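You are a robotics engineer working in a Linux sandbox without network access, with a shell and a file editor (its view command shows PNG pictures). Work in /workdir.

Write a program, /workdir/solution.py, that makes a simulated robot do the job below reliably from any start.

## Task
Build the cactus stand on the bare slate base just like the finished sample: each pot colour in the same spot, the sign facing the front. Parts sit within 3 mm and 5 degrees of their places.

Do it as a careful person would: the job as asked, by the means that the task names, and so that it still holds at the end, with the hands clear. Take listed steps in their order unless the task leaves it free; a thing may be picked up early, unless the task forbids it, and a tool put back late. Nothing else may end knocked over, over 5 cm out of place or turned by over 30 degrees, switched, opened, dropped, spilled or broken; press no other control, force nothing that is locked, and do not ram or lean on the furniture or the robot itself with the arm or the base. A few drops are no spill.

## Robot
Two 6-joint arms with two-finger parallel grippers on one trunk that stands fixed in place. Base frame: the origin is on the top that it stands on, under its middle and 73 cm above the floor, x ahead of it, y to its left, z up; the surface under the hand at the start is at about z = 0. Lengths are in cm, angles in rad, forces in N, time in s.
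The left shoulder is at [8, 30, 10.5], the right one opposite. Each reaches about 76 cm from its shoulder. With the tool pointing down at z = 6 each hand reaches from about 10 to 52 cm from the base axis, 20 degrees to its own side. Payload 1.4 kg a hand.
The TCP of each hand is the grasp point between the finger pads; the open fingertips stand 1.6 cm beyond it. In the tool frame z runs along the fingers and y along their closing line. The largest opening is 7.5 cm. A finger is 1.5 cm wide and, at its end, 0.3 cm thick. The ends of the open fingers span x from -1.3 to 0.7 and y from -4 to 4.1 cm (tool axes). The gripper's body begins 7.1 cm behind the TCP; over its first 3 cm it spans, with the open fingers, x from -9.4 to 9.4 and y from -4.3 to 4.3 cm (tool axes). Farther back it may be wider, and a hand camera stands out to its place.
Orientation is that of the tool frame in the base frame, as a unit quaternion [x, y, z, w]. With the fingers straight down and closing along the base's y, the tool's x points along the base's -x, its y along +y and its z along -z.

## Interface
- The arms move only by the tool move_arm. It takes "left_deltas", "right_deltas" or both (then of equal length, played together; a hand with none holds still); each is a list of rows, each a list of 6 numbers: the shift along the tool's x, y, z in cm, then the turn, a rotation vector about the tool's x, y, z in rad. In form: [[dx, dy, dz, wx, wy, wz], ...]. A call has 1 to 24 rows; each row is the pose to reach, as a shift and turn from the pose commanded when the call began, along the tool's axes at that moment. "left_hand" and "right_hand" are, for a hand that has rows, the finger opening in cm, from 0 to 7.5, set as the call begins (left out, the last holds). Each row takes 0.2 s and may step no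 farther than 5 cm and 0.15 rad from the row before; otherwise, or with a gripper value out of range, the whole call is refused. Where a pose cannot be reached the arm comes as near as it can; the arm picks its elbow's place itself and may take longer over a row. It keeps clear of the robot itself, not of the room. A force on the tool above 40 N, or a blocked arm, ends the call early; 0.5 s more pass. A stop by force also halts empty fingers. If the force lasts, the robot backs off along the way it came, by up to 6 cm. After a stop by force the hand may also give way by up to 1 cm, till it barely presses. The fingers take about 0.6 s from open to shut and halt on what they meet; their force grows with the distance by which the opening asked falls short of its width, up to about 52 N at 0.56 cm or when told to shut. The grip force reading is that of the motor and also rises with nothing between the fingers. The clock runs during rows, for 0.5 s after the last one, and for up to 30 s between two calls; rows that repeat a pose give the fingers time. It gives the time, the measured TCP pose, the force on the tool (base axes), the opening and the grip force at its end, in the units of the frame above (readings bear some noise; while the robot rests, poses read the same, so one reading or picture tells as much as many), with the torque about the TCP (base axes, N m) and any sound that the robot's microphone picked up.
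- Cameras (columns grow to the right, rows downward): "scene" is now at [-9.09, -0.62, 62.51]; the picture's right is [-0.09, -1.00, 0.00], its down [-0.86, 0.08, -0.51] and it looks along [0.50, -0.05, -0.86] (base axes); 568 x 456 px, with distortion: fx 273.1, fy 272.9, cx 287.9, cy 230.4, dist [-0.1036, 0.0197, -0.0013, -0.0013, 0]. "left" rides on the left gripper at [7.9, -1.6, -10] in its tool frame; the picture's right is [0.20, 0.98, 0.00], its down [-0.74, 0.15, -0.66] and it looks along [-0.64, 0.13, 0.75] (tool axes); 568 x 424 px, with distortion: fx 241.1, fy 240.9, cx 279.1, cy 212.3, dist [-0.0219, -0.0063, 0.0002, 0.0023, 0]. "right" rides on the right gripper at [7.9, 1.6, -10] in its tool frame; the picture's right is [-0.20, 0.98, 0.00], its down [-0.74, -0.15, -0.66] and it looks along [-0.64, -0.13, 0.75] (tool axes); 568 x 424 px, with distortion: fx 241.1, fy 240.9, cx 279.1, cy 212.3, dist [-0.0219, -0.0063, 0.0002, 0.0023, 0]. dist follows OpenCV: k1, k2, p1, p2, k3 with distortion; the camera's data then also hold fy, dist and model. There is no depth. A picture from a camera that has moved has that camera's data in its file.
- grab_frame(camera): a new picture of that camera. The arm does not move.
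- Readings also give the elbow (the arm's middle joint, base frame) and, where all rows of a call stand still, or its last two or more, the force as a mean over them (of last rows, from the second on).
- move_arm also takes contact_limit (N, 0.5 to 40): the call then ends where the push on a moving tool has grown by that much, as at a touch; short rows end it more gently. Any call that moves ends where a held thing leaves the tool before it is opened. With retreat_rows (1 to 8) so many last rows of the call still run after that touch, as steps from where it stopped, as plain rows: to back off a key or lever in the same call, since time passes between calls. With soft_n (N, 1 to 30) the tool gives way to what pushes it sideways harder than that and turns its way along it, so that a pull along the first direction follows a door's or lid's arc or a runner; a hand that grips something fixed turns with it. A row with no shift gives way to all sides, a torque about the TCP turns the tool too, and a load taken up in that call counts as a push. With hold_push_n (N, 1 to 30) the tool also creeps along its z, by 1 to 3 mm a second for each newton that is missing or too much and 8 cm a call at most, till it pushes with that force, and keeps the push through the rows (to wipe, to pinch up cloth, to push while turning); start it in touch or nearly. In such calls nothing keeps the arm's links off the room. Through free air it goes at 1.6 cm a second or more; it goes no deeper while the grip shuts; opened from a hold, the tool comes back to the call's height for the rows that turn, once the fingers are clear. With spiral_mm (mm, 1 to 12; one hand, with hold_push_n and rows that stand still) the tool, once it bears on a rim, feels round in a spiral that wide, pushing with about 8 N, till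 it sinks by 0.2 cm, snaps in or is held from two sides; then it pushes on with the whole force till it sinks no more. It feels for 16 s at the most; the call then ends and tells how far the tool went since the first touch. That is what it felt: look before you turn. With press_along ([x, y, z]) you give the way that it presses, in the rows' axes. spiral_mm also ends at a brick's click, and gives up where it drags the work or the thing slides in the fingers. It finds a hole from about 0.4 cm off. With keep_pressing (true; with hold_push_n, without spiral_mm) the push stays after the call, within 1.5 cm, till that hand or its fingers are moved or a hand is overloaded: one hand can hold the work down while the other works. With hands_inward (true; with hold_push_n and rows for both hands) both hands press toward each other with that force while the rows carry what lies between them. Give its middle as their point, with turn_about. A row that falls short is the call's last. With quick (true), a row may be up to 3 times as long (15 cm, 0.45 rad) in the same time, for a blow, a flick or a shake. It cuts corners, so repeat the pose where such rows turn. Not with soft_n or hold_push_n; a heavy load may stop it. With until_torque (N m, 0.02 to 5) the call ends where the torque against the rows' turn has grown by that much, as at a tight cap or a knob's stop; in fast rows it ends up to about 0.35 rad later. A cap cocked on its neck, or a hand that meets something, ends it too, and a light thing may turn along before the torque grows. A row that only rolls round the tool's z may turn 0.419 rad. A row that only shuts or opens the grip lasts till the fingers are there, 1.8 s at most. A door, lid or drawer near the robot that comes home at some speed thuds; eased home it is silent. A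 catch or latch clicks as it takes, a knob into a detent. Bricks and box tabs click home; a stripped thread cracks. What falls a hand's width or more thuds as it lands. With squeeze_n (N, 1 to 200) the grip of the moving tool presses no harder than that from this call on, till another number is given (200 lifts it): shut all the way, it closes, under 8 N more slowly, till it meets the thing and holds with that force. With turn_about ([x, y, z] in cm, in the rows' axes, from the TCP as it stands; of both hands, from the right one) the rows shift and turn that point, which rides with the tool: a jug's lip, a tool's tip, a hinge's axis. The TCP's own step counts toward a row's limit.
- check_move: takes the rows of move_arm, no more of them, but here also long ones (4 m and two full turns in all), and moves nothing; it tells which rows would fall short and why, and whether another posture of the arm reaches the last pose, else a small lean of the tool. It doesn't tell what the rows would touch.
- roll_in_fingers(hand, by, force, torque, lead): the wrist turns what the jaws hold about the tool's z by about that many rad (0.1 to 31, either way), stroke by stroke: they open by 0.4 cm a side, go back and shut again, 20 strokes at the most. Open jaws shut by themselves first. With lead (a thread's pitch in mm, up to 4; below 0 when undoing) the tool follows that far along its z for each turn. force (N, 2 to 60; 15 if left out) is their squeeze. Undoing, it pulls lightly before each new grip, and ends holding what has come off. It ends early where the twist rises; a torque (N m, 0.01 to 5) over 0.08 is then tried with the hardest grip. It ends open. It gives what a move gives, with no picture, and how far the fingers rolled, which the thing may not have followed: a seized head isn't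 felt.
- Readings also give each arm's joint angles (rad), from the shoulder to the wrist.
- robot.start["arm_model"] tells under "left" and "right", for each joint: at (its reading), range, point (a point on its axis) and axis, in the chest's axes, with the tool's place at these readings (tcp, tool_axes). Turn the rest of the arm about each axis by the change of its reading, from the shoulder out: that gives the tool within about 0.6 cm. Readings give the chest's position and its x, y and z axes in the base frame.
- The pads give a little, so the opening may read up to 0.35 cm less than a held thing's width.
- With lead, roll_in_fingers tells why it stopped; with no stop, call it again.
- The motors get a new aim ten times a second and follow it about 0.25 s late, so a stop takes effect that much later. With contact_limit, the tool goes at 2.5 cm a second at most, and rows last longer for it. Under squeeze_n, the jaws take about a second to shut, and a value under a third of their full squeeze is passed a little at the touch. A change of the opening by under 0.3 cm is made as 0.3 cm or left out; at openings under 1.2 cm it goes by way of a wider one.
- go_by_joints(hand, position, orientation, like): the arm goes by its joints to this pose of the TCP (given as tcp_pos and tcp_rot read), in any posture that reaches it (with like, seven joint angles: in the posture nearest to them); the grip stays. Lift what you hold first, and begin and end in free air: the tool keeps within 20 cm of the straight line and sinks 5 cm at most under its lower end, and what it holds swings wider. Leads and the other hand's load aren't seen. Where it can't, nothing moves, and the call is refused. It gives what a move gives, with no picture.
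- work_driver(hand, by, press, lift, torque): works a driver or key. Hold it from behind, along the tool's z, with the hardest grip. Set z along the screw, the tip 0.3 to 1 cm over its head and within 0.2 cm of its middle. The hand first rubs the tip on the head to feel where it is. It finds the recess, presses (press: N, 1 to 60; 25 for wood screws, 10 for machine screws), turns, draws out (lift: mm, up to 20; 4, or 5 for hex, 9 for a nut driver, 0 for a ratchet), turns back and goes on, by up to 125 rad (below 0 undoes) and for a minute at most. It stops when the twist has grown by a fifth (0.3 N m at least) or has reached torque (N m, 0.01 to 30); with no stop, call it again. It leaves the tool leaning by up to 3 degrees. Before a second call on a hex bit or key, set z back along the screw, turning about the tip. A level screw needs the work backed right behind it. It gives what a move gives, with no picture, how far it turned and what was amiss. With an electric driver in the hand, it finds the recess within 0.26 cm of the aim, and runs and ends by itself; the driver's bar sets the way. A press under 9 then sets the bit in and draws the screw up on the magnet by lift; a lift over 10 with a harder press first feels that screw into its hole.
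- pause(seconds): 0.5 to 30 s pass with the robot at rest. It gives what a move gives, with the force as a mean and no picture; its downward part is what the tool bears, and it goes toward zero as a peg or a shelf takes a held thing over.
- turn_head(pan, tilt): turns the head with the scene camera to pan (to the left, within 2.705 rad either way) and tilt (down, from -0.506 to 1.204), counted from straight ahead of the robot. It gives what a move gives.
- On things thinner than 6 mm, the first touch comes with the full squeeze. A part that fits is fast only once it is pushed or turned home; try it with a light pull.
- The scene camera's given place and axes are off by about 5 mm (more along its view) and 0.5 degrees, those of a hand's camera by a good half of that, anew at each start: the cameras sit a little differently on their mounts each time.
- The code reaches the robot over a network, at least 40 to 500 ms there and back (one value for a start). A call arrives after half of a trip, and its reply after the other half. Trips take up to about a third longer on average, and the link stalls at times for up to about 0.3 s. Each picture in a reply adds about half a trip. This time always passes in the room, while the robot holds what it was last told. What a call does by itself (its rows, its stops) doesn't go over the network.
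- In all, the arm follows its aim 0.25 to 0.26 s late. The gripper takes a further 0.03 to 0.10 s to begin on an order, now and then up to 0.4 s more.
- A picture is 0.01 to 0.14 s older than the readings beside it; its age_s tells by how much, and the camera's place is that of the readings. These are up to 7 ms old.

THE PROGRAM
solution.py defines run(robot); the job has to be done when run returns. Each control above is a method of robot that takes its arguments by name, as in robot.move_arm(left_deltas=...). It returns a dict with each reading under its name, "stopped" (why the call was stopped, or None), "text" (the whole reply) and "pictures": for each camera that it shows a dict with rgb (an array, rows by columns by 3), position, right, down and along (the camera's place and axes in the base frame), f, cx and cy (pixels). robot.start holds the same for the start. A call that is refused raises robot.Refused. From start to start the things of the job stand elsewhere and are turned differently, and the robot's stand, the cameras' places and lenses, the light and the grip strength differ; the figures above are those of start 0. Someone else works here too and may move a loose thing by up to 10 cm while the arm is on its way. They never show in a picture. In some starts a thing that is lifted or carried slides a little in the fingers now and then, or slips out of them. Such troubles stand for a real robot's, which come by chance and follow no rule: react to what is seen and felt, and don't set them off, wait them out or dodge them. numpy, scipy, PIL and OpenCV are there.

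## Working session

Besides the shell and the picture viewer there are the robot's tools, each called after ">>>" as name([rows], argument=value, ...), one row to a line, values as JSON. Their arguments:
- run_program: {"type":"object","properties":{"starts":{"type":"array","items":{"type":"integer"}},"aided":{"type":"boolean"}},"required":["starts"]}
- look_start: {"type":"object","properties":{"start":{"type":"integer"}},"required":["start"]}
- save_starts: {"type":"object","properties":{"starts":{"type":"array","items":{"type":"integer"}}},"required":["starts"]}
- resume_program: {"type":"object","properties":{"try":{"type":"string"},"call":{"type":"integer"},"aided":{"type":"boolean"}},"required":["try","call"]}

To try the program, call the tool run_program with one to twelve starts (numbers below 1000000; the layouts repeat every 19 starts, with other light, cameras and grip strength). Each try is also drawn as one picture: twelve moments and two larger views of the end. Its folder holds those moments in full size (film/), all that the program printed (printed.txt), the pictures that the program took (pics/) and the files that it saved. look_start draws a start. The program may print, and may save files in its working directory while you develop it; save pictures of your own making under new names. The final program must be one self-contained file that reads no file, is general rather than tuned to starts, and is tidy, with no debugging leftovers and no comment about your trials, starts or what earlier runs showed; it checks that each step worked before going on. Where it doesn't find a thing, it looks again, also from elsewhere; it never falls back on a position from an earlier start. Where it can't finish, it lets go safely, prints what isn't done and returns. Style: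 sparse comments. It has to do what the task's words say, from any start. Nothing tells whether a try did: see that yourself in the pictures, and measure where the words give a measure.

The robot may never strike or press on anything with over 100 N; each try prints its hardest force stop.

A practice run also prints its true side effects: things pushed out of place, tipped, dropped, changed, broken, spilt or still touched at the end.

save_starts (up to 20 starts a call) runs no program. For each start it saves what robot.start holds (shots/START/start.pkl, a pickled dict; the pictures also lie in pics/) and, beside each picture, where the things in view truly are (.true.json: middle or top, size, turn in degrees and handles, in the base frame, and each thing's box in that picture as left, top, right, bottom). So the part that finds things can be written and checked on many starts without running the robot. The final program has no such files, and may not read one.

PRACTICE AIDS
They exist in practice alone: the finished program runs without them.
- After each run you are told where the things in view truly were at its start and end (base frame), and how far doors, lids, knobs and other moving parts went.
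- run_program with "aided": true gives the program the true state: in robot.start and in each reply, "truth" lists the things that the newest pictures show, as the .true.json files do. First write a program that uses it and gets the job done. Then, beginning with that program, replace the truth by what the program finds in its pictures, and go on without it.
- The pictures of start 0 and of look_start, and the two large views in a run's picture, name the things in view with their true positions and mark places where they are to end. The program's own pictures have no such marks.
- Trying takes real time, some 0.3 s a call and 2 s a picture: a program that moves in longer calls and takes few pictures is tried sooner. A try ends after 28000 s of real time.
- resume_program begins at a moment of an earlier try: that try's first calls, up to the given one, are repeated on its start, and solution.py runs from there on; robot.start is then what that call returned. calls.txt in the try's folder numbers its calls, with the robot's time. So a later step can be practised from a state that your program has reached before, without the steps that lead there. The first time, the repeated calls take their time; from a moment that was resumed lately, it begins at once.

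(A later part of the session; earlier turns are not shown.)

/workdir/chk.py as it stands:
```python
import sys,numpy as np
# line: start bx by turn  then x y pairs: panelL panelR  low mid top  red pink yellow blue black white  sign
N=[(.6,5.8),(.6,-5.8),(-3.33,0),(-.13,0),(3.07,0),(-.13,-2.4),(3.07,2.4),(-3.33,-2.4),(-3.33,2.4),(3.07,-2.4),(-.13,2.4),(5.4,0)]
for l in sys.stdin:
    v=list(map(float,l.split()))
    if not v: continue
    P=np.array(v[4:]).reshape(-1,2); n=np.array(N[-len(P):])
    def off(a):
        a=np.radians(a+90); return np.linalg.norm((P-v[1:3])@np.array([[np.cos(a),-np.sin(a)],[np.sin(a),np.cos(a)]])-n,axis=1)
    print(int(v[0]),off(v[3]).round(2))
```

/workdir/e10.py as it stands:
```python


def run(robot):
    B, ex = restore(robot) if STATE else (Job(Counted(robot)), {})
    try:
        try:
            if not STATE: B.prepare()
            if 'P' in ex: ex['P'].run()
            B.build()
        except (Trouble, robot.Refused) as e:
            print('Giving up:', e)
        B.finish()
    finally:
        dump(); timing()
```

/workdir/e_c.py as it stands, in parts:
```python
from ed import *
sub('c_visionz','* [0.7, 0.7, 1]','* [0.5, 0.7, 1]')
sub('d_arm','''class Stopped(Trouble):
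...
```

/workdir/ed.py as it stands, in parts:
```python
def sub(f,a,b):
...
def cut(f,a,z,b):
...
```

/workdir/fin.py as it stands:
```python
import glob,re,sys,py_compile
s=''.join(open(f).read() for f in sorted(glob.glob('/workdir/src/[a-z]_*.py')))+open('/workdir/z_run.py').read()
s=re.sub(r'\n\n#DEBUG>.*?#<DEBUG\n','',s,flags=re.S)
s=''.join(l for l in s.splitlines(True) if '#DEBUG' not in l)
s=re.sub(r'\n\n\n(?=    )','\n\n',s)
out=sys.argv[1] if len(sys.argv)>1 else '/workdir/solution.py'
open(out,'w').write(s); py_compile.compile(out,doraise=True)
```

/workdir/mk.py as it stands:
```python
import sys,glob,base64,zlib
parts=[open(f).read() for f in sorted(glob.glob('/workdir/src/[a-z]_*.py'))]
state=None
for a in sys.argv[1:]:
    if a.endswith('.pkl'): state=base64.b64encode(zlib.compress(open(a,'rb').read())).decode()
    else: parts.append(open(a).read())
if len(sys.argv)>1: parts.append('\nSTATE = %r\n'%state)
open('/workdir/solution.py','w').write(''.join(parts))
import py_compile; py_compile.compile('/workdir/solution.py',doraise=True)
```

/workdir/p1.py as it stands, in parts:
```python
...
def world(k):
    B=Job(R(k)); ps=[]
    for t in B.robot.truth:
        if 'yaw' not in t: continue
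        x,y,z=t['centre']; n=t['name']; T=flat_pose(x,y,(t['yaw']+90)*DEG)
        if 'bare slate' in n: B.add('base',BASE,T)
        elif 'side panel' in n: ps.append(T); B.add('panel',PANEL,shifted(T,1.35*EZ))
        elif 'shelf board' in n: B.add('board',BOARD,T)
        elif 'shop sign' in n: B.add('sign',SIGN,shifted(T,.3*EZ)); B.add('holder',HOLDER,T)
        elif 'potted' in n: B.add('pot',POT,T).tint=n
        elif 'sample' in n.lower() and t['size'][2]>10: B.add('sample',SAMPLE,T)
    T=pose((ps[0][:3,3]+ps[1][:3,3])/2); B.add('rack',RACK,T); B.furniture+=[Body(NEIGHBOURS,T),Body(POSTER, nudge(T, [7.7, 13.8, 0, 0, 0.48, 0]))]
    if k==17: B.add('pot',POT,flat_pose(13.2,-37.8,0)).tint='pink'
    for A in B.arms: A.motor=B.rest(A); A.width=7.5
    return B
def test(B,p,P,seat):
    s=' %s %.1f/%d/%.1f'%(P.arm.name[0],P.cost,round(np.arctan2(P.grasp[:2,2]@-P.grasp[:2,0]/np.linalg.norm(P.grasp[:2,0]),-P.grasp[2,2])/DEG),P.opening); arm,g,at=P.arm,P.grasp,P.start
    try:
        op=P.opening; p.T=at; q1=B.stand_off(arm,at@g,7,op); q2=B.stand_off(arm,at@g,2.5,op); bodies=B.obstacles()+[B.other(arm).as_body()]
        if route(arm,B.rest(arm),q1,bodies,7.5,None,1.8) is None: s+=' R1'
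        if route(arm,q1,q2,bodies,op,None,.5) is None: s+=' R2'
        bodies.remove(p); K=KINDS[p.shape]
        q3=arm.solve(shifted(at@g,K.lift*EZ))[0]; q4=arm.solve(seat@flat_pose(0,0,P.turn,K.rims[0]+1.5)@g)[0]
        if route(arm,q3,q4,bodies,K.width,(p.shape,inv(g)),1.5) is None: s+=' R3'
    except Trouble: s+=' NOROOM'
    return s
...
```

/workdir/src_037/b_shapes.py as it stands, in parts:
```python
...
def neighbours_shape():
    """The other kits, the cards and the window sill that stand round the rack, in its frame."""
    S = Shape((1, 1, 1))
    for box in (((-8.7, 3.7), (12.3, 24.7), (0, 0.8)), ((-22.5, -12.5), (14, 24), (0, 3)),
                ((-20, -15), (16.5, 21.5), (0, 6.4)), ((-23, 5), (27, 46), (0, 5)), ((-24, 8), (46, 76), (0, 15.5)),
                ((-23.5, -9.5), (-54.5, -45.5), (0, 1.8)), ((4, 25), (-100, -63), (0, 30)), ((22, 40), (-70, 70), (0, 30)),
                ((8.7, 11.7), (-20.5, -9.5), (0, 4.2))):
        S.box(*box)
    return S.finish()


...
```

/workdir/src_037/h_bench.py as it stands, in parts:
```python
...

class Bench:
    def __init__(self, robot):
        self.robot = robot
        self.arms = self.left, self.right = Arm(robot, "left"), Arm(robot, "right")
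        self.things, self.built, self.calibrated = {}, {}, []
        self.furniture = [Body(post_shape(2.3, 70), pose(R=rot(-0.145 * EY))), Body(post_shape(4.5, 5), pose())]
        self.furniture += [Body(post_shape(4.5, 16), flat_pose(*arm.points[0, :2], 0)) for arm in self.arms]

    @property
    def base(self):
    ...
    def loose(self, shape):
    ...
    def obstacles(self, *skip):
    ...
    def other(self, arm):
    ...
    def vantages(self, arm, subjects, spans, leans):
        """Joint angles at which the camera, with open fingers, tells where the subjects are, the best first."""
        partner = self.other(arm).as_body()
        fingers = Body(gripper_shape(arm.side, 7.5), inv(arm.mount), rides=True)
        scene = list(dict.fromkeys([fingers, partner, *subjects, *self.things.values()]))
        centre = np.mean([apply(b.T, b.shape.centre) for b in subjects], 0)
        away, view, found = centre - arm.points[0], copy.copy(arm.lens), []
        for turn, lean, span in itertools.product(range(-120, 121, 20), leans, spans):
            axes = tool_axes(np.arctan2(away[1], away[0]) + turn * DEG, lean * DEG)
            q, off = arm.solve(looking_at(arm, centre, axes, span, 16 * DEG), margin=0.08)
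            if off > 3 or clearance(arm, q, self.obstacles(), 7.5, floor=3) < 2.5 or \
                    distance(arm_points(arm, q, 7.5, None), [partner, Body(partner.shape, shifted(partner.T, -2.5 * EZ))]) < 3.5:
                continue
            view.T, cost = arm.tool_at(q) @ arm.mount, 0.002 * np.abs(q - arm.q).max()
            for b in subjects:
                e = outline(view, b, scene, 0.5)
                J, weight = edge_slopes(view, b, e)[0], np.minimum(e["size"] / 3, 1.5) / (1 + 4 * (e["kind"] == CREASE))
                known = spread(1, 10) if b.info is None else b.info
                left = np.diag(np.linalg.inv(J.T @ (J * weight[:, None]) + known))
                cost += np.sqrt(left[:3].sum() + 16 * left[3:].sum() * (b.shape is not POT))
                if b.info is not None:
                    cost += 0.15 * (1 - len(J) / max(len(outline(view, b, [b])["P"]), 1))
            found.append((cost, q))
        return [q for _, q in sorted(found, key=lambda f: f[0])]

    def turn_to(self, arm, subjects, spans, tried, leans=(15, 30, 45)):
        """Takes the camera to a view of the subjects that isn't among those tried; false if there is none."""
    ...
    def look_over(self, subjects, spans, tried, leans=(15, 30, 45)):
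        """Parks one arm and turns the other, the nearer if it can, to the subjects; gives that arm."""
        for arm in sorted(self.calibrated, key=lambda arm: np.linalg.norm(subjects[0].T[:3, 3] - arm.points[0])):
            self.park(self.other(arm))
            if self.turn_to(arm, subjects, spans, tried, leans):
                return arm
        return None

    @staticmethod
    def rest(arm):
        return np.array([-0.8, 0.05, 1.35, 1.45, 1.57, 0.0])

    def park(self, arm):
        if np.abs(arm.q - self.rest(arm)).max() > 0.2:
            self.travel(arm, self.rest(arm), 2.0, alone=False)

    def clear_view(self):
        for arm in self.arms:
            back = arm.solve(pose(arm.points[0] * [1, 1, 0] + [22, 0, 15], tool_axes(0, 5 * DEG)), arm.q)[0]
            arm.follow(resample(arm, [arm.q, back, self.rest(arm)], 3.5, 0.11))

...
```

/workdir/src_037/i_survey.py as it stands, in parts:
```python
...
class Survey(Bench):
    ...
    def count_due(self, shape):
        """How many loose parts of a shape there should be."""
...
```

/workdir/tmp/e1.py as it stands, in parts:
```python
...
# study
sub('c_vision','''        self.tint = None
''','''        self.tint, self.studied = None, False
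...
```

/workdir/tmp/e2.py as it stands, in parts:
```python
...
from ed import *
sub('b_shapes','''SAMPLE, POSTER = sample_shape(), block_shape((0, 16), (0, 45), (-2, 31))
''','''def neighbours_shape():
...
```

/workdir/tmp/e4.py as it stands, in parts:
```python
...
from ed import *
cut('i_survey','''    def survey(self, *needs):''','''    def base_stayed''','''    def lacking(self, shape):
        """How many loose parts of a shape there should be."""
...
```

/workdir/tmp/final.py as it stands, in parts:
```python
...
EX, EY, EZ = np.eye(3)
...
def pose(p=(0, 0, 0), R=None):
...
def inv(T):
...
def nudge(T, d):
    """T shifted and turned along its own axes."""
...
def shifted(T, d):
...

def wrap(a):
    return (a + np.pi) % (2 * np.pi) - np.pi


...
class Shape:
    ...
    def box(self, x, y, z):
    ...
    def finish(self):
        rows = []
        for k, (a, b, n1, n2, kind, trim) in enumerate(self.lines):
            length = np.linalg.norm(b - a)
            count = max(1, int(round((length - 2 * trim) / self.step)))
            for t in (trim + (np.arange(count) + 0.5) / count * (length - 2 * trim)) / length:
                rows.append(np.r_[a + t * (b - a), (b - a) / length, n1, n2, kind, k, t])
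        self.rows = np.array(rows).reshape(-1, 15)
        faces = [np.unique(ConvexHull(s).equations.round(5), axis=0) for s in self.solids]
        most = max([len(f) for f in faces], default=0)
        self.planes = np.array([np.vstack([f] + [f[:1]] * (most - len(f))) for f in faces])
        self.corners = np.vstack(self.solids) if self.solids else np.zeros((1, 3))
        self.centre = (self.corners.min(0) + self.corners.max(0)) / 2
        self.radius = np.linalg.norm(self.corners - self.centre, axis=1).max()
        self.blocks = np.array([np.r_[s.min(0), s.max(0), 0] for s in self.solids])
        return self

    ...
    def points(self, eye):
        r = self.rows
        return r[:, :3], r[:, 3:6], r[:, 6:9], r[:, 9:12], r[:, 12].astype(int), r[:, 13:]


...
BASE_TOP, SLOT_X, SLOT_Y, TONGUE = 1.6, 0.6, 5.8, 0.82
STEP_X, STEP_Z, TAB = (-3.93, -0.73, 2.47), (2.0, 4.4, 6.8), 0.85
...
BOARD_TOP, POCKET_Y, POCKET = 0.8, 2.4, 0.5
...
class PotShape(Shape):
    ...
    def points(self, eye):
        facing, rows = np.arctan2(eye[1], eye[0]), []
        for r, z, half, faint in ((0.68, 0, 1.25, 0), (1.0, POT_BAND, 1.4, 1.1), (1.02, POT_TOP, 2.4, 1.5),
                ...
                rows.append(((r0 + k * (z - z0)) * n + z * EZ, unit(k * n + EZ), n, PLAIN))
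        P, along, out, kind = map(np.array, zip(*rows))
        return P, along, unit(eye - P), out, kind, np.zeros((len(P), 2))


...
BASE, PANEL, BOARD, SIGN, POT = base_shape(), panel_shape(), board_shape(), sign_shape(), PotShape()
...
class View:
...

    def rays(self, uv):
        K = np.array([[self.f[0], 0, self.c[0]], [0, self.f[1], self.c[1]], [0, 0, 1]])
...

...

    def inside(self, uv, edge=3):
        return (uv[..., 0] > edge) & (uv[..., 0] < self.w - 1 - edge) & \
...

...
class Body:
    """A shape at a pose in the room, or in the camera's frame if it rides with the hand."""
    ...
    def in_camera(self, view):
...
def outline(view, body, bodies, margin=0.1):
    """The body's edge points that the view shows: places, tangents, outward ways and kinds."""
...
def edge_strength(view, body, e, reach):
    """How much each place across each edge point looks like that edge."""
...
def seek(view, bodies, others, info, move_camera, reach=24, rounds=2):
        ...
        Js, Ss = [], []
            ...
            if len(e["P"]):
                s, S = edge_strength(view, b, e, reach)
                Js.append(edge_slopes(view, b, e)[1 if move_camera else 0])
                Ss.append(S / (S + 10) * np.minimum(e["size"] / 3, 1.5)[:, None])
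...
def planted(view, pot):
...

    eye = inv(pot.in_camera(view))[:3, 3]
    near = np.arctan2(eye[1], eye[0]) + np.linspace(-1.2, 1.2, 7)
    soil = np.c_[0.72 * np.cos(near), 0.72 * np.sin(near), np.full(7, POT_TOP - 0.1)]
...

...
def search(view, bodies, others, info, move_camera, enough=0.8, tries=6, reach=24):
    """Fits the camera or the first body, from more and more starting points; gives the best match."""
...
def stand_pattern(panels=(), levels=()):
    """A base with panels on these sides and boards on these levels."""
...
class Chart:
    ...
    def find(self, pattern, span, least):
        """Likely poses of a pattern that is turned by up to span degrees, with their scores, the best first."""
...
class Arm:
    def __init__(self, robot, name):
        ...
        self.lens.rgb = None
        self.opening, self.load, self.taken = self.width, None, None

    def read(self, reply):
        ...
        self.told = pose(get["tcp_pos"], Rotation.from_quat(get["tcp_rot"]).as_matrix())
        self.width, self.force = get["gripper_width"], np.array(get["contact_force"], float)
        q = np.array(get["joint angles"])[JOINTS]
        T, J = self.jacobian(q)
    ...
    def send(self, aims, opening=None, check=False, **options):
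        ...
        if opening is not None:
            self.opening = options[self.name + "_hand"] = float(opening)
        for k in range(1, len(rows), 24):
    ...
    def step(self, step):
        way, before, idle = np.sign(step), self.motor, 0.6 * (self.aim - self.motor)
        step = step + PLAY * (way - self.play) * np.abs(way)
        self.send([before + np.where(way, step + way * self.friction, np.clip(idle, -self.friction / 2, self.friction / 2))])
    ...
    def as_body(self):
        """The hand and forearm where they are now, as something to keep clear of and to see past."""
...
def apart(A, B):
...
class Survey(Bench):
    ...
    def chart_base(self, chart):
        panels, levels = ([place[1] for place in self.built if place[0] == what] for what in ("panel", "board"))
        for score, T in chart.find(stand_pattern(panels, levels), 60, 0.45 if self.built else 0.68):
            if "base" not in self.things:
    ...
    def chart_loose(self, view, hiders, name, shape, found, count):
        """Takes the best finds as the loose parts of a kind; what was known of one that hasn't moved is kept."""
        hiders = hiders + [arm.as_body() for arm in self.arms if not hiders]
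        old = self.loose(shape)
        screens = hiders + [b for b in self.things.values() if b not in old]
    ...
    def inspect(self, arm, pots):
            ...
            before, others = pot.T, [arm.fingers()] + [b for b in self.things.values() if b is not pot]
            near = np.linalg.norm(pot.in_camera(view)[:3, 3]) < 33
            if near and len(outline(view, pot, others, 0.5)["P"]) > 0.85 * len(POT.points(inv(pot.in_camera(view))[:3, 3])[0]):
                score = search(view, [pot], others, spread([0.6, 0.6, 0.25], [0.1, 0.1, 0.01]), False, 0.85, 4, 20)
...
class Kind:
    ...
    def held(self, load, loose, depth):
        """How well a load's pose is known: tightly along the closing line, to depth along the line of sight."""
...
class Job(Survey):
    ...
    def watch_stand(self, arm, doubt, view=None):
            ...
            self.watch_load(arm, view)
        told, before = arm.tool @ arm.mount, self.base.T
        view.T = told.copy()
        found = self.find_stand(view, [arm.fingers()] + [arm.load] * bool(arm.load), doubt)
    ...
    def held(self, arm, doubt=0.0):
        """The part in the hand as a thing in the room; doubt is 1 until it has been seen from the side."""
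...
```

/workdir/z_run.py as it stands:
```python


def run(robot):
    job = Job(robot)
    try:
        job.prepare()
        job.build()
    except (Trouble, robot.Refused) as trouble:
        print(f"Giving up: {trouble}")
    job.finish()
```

```bash
cd /workdir && cat > lint.py <<'E'
import ast,re,collections,sys
s=open('/workdir/tmp/final.py').read(); t=ast.parse(s)
words=collections.Counter(re.findall(r'[A-Za-z_]\w*',s))
for n in ast.walk(t):
    if isinstance(n,(ast.FunctionDef,ast.ClassDef)) and words[n.name]<2 and n.name!='run': print('unused def',n.name)
stores=collections.Counter(); loads=collections.Counter()
for n in ast.walk(t):
    if isinstance(n,ast.Attribute): (stores if isinstance(n.ctx,ast.Store) else loads)[n.attr]+=1
print('attrs never read',[a for a in stores if not loads[a]])
for n in t.body:
    if isinstance(n,ast.Assign):
        for x in ast.walk(n):
            if isinstance(x,ast.Name) and isinstance(x.ctx,ast.Store) and words[x.id]<2: print('unused global',x.id)
for f in ast.walk(t):
    if isinstance(f,ast.FunctionDef):
        st={x.id for x in ast.walk(f) if isinstance(x,ast.Name) and isinstance(x.ctx,ast.Store)}|{a.arg for a in f.args.args}
        ld={x.id for x in ast.walk(f) if isinstance(x,ast.Name) and isinstance(x.ctx,ast.Load)}
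        u=st-ld-{'_','self'}
        if u: print('unused local',f.name,u)
import builtins,symtable
g={n.name for n in t.body if isinstance(n,(ast.FunctionDef,ast.ClassDef))}|{x.id for n in t.body if isinstance(n,ast.Assign) for x in ast.walk(n) if isinstance(x,ast.Name) and isinstance(x.ctx,ast.Store)}|{(a.asname or a.name) for n in t.body if isinstance(n,(ast.Import,ast.ImportFrom)) for a in n.names}
def walk(tb):
    for y in tb.get_symbols():
        if y.is_global() and y.is_referenced() and y.get_name() not in g and not hasattr(builtins,y.get_name()): print('UNDEFINED',y.get_name(),tb.get_name())
    for c in tb.get_children(): walk(c)
walk(symtable.symtable(s,'f','exec'))
for n in t.body:
    if isinstance(n,(ast.Import,ast.ImportFrom)):
        for a in n.names:
            if words[a.asname or a.name]<2: print('unused import',a.name)
for i,l in enumerate(s.split('\n')):
    if len(l)>120: print(i+1,len(l),l.strip()[:150])
print(len(s.split('\n')),'lines')
E
python fin.py tmp/final.py && python lint.py; grep -n "#" tmp/final.py | grep -v "# -----"; grep -n "\.rays\|on_level\|in_room\|\"ids\"\|ids" tmp/final.py
```

```text
unused def tilt_of
unused def on_level
attrs never read ['force']
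unused local seek {'s'}
unused local points {'eye'}
unused local rest {'arm'}
unused local chart_base {'score'}
unused local watch_stand {'before'}
325 123 ((-23.5, -9.5), (-54.5, -45.5), (0, 1.8)), ((4, 25), (-100, -63), (0, 30)), ((22, 40), (-70, 70), (0, 30)),
710 121 axes = [np.arange(low / self.CELL - self.EDGE, high / self.CELL + self.EDGE) * self.CELL for low, high in (x, y)]
965 125 self.send([before + np.where(way, step + way * self.friction, np.clip(idle, -self.friction / 2, self.friction / 2))])
1236 129 distance(arm_points(arm, q, 7.5, None), [partner, Body(partner.shape, shifted(partner.T, -2.5 * EZ))]) < 3.5:
1329 122 return nudge(stand, [SLOT_X + STEP_X[level], side * POCKET_Y, BASE_TOP + STEP_Z[level] + BOARD_TOP - POCKET, 0, 0, 0])
1406 126 for _, T in sorted(found, key=lambda f: 0.3 * sum(s is shape and apart(f[1], E) < 1.5 for s, E in self.empty) - f[0]):
1430 124 short = {name: len(self.loose(shape)) < self.count_due(shape) for name, shape in (("boards", BOARD), ("pots", POT))}
1513 127 if near and len(outline(view, pot, others, 0.5)["P"]) > 0.85 * len(POT.points(inv(pot.in_camera(view))[:3, 3])[0]):
1565 128 self.helped = job.turn_to(job.other(arm), [job.held(arm, 1), job.base], (19, 24, 30, 36), self.tried) or self.helped
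1712 123 POT: Kind(POT, 1, 2.0, 3.8, (0, 0, 1.2), (24, 19, 29, 14, 35, 8, 42, 0, 47, -8, -16, -27), [POCKET], (0, 0, 0), (0, 0),
1812 122 score = search(view, [part], others, info, False, need + 0.25, 6 if doubt > 0.5 else 1, 40 if doubt > 0.5 else 14)
2124 lines
211:# A stand's frame: x to its back, y to its left, z up from the table.
777:# What the motors don't read: joint offsets, sag under gravity, the tool's seat and the foot's seat.
824:    # kinematics
877:    # motion
106:    """Edges to look for, and convex solids that hide what lies behind them."""
110:        self.lines, self.solids = [], []
116:        self.solids.append(np.array(list(itertools.product(x, y, z)), float))
140:        faces = [np.unique(ConvexHull(s).equations.round(5), axis=0) for s in self.solids]
143:        self.corners = np.vstack(self.solids) if self.solids else np.zeros((1, 3))
146:        self.blocks = np.array([np.r_[s.min(0), s.max(0), 0] for s in self.solids])
150:        """Points along the edges of its solids."""
152:        for s in self.solids:
196:        S.solids.append(np.array([near[0], far[0], far[1], back[0], at(-0.54, 0.27, 1.6)] + waist))
197:        S.solids.append(np.array(waist + [far[2], back[2], at(-6.5, 2.41, -5), pad(-6.5, -5), pad(0.55, -6.3),
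285:        self.solids = [np.vstack([circle(0, 0, z0, r0 - 0.02, 12), circle(0, 0, z1, r1 - 0.02, 12)])
287:        self.solids.append(np.vstack([circle(0, 0, POT_TOP, 0.55, 8), circle(0, 0, PLANT_TOP, 0.55, 8)]))
371:    def on_level(self, uv, z):
372:        d = self.rays(uv)
399:    def in_room(self, view):
434:    P, D, N1, N2, kind, ids = body.shape.points(eye)
456:    return dict(P=P, uv=uv, t=t, n=n, kind=kind[idx], size=size, ids=ids[idx])
612:        return np.median(np.log(view.sample(view.project(apply(pot.in_room(view), P))) + 12) @ REDNESS)
766:    colour = np.log(view.sample(view.project(apply(pot.in_room(view), P))) + 12)
1023:    fingers.solids = gripper_shape(side, opening).solids[:4]
```

```bash
cd /workdir && python - <<'E'
from ed import *
cut('a_geom','def tilt_of','def wrap','')
cut('c_vision','    def rays(self, uv):','    def inside(','')
sub('d_arm','''        self.width, self.force = get["gripper_width"], np.array(get["contact_force"], float)
''','''        self.width = get["gripper_width"]
        self.force = np.array(get["contact_force"], float)  #DEBUG
''')
sub('d_arm','self.opening, self.load, self.taken = self.width, None, None','self.load = self.taken = None')
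sub('d_arm','self.opening = options[self.name + "_hand"] = float(opening)','options[self.name + "_hand"] = float(opening)')
sub('d_arm','''        way, before, idle = np.sign(step), self.motor, 0.6 * (self.aim - self.motor)
''','''        way, before = np.sign(step), self.motor
        idle = np.clip(0.6 * (self.aim - self.motor), -self.friction / 2, self.friction / 2)
''')
sub('d_arm','np.where(way, step + way * self.friction, np.clip(idle, -self.friction / 2, self.friction / 2))','np.where(way, step + way * self.friction, idle)')
sub('c_vision','''                s, S = edge_strength(view, b, e, reach)
''','''                S = edge_strength(view, b, e, reach)[1]
''')
sub('c_vision','P, D, N1, N2, kind, ids = body.shape.points(eye)','P, D, N1, N2, kind = body.shape.points(eye)')
sub('c_vision',', size=size, ids=ids[idx])',', size=size)')
sub('b_shapes','for k, (a, b, n1, n2, kind, trim) in enumerate(self.lines):','for a, b, n1, n2, kind, trim in self.lines:')
sub('b_shapes','n1, n2, kind, k, t])','n1, n2, kind])')
sub('b_shapes','reshape(-1, 15)','reshape(-1, 13)')
sub('b_shapes','r[:, 12].astype(int), r[:, 13:]','r[:, 12].astype(int)')
sub('b_shapes','out, kind, np.zeros((len(P), 2))','out, kind')
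cut('b_shapes','    for box in (((-8.7, 3.7)','        S.box(*box)','''    for box in (((-8.7, 3.7), (12.3, 24.7), (0, 0.8)), ((-22.5, -12.5), (14, 24), (0, 3)),
                ((-20, -15), (16.5, 21.5), (0, 6.4)), ((-23, 5), (27, 46), (0, 5)), ((-24, 8), (46, 76), (0, 15.5)),
                ((-23.5, -9.5), (-54.5, -45.5), (0, 1.8)), ((4, 25), (-100, -63), (0, 30)),
                ((22, 40), (-70, 70), (0, 30)), ((8.7, 11.7), (-20.5, -9.5), (0, 4.2))):
''')
sub('c_visionz','''        axes = [np.arange(low / self.CELL - self.EDGE, high / self.CELL + self.EDGE) * self.CELL for low, high in (x, y)]
''','''        axes = [np.arange(a / self.CELL - self.EDGE, b / self.CELL + self.EDGE) * self.CELL for a, b in (x, y)]
''')
sub('h_bench','''    @staticmethod
    def rest(arm):
        return np.array([-0.8, 0.05, 1.35, 1.45, 1.57, 0.0])

''','')
sub('h_bench','class Bench:','REST = np.array([-0.8, 0.05, 1.35, 1.45, 1.57, 0.0])\n\n\nclass Bench:')
s=open('src/h_bench.py').read().replace('self.rest(arm)','REST'); open('src/h_bench.py','w').write(s)
sub('h_bench','''        partner = self.other(arm).as_body()
''','''        partner = self.other(arm).as_body()
        sunk = Body(partner.shape, shifted(partner.T, -2.5 * EZ))
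''')
sub('h_bench','[partner, Body(partner.shape, shifted(partner.T, -2.5 * EZ))]) < 3.5','[partner, sunk]) < 3.5')
sub('i_survey','''    return nudge(stand, [SLOT_X + STEP_X[level], side * POCKET_Y, BASE_TOP + STEP_Z[level] + BOARD_TOP - POCKET, 0, 0, 0])''','''    return stand @ pose((SLOT_X + STEP_X[level], side * POCKET_Y, BASE_TOP + STEP_Z[level] + BOARD_TOP - POCKET))''')
sub('i_survey','for score, T in chart.find(stand_pattern(panels','for _, T in chart.find(stand_pattern(panels')
sub('i_survey','''        hiders = hiders + [arm.as_body() for arm in self.arms if not hiders]
''','''        def misses(T):
            return sum(s is shape and apart(T, E) < 1.5 for s, E in self.empty)

        hiders = hiders or [arm.as_body() for arm in self.arms]
''')
sub('i_survey','0.3 * sum(s is shape and apart(f[1], E) < 1.5 for s, E in self.empty) - f[0]','0.3 * misses(f[1]) - f[0]')
sub('i_survey','''self.obstacles()) > 0 \\
                    and sum(s is shape and apart(T, E) < 1.5 for s, E in self.empty) < 2:''','''self.obstacles()) > 0 and misses(T) < 2:''')
sub('i_survey','''        short = {name: len(self.loose(shape)) < self.count_due(shape) for name, shape in (("boards", BOARD), ("pots", POT))}''','''        short = {name: len(self.loose(S)) < self.count_due(S) for name, S in (("boards", BOARD), ("pots", POT))}''')
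sub('i_survey','''            near = np.linalg.norm(pot.in_camera(view)[:3, 3]) < 33
            if near and len(outline(view, pot, others, 0.5)["P"]) > 0.85 * len(POT.points(inv(pot.in_camera(view))[:3, 3])[0]):''','''            eye = inv(pot.in_camera(view))[:3, 3]
            if np.linalg.norm(eye) < 33 and len(outline(view, pot, others, 0.5)["P"]) > 0.85 * len(POT.points(eye)[0]):''')
sub('j_place','''            self.helped = job.turn_to(job.other(arm), [job.held(arm, 1), job.base], (19, 24, 30, 36), self.tried) or self.helped''','''            self.helped |= job.turn_to(job.other(arm), [job.held(arm, 1), job.base], (19, 24, 30, 36), self.tried)''')
sub('k_job','''(24, 19, 29, 14, 35, 8, 42, 0, 47, -8, -16, -27), [POCKET], (0, 0, 0), (0, 0),
              (0.1,''','''(24, 19, 29, 14, 35, 8, 42, 0, 47, -8, -16, -27), [POCKET], (0, 0, 0),
              (0, 0), (0.1,''')
sub('k_job','''        score = search(view, [part], others, info, False, need + 0.25, 6 if doubt > 0.5 else 1, 40 if doubt > 0.5 else 14)''','''        score = search(view, [part], others, info, False, need + 0.25, *((6, 40) if doubt > 0.5 else (1, 14)))''')
sub('k_job','''        told, before = arm.tool @ arm.mount, self.base.T
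''','''        told = arm.tool @ arm.mount
        before = self.base.T  #DEBUG
''')
E
sed -i 's/B\.rest(arm)/REST/g; s/B\.rest(A)/REST.copy()/' p1.py; grep -n "self\.opening\|arm\.opening\|\.rest(" src/*.py; python fin.py tmp/final.py && python lint.py; python p1.py 4
```

```text
src/k_job.py:9:        self.shape, self.across, self.width, self.opening, self.tip = shape, across, width, opening, np.array(tip)
src/k_job.py:18:        spots = {BOARD: [(cost + tight, y * EY, self.opening - 0.5 * tight) for tight in (0, 1.8)
src/k_job.py:20:                 SIGN: [(0.6 * abs(y), y * EY, self.opening) for y in (0, 2, -2, 4, -4)],
src/k_job.py:21:                 POT: [(0, 0.22 * EZ, self.opening), (2, (0.3, 0, 0.15), 3.0), (2, (-0.3, 0, 0.1), 3.0)]}
src/k_job.py:26:                for cost, aside, opening in spots.get(self.shape, [(0, 0, self.opening)]):
attrs never read []
unused local points {'eye'}
2114 lines
4 26 
```

```bash
cd /workdir && python t33.py 037_start138 && python - <<'E'
import re,glob,numpy as np
for d in sorted(glob.glob('/workdir/runs/03[0-7]_*/log.txt')):
    plan=''
    for l in open(d):
        t=l.split()[1]
        if t in('plan','relay'): plan=' '.join(l.split()[2:5])
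        if t in('load','aside') and 'fails' not in l and '138' not in d:
            dd=np.array(eval(re.search(r' d=(\[\S+\])',l)[1]))
            if np.abs(dd[:3]).max()>(.25 if t=='load' else .5) or np.abs(dd[3:]).max()>3: print(d[-19:-8],plan,l.strip()[:110])
E
```

```text
037_start138 403 was 0.61 0.61@-0.8,0.4 0.85@2.1,-0.1 0.53@-1.9,0.4 0.75@2.1,0.0 0.52@-2.9,0.4 2.2sTraceback (most recent call last):
  File "<stdin>", line 5, in <module>
IndexError: list index out of range
```

```bash
cd /workdir && cat > t34.py <<'E'
import re,glob,sys,numpy as np
for d in sorted(glob.glob('/workdir/runs/'+sys.argv[1]+'_*/log.txt')):
    plan=''
    for l in open(d):
        t=(l.split()+['',''])[1]
        if t in('plan','relay'): plan=' '.join(l.split()[2:5])
        if t in('load','aside') and 'fails' not in l and '138' not in d:
            dd=np.array(eval(re.search(r' d=(\[\S+\])',l)[1]))
            if np.abs(dd[:3]).max()>(.25 if t=='load' else .5) or np.abs(dd[3:]).max()>3: print(d[-19:-8],plan,l.strip()[:110])
E
python t34.py '03[0-7]'
```

```text
30_start101 ('panel', 1) panel 38 aside r score=0.8 s2=0.86 d=[0.75,0.,-0.29,0.,-0.39,-0.02] sd=[0.03,0.02,0.03] n=228.
30_start102 ('board', 0) board 146 load l score=0.92 loose=5. d=[0.03,0.03,0.02,4.38,-0.33,-0.36] n=185. w=2.89
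30_start102 ('board', 0) board 149 load l score=0.95 loose=5. d=[0.02,0.04,0.06,4.32,-0.08,-0.49] n=187. w=2.89
30_start104 ('panel', -1) panel 81 aside r score=0.88 s2=0.76 d=[-0.68,-0.,-0.1,-0.02,-0.18,-0.02] sd=[0.03,0.02,0.03] n=226.
30_start104 ('board', 0) board 228 load l score=0.84 loose=5. d=[0.03,-0.02,-0.05,3.46,-2.14,-0.62] n=70. w=2.92
30_start104 ('board', 0) board 263 load r score=0.86 loose=5. d=[0.01,-0.05,0.05,-6.21,-0.02,0.09] n=174. w=2.89
30_start104 ('board', 0) board 266 load r score=0.77 loose=5. d=[0.01,-0.08,0.01,-10.76,-0.19,-0.01] n=167. w=2.89
30_start104 ('board', 0) board 284 load r score=0.8 loose=5. d=[0.,-0.05,-0.,-9.23,-0.01,0.05] n=157. w=2.89
30_start104 ('board', 0) board 287 load r score=0.76 loose=5. d=[0.,-0.08,-0.03,-11.39,-0.3,0.08] n=52. w=2.92
30_start105 ('sign',) sign r 391 aside l score=0.83 s2=0.88 d=[0.,1.18,-0.47,-0.11,-0.,-0.05] sd=[0.02,0.04,0.02] n=156.
30_start107 ('panel', 1) panel 38 aside r score=0.71 s2=0.91 d=[0.54,0.,-0.32,-0.,-0.48,-0.02] sd=[0.03,0.02,0.02] n=255.
30_start111 ('panel', -1) panel 76 aside l score=0.83 s2=0.82 d=[1.04,-0.,-0.31,-0.,-0.69,0.] sd=[0.02,0.02,0.03] n=249.
030_start96 ('panel', -1) panel 75 aside l score=0.86 s2=0.72 d=[0.71,-0.,-0.48,0.,-1.26,0.01] sd=[0.02,0.02,0.03] n=240.
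030_start96 ('pot', 2, 1) 266 load l score=0.61 loose=5. d=[-0.35,0.02,-0.19,-0.23,7.36,0.] n=81. w=1.91
030_start96 ('sign',) sign r 449 aside l score=0.78 s2=0.84 d=[0.,1.67,0.08,0.21,0.,0.01] sd=[0.02,0.04,0.01] n=152.
31_start101 ('pot', 0, 1) 364 load l score=0.7 loose=5. d=[0.04,-0.04,-0.11,-0.33,-3.77,0.] n=77. w=1.9
31_start102 ('board', 0) board 154 load l score=0.96 loose=5. d=[0.03,-0.04,-0.23,-3.97,-0.31,-0.34] n=194. w=2.89
37_start141 ('panel', -1) panel 73 aside r score=0.69 s2=0.69 d=[-0.69,-0.,-0.42,0.,-2.06,0.03] sd=[0.03,0.02,0.04] n=185.
37_start141 ('panel', -1) panel 77 aside r score=0.73 s2=0.77 d=[0.72,-0.,0.14,0.02,2.,-0.06] sd=[0.03,0.02,0.04] n=204.
37_start141 ('board', 0) board 105 load l score=0.98 loose=5. d=[-0.,0.16,-0.28,0.48,-0.26,-0.33] n=204. w=2.89
37_start146 ('pot', 1, 1) 268 aside l score=0.7 s2=0.83 d=[0.51,0.,-0.3,0.02,-0.02,-0.] sd=[0.05,0.06,0.05] n=67.
37_start147 ('sign',) sign r 462 aside l score=0.79 s2=0.84 d=[0.,0.57,0.58,-0.38,-0.,-0.02] sd=[0.02,0.04,0.02] n=156.
37_start150 ('board', 1) board 200 load r score=0.89 loose=5. d=[-0.01,0.03,-0.1,4.06,0.01,0.12] n=209. w=2.9
```

```bash
cd /workdir && python mk.py x_dev.py e10.py && rm -rf src_038 && cp -r src src_038
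```

```text
(no output)
```

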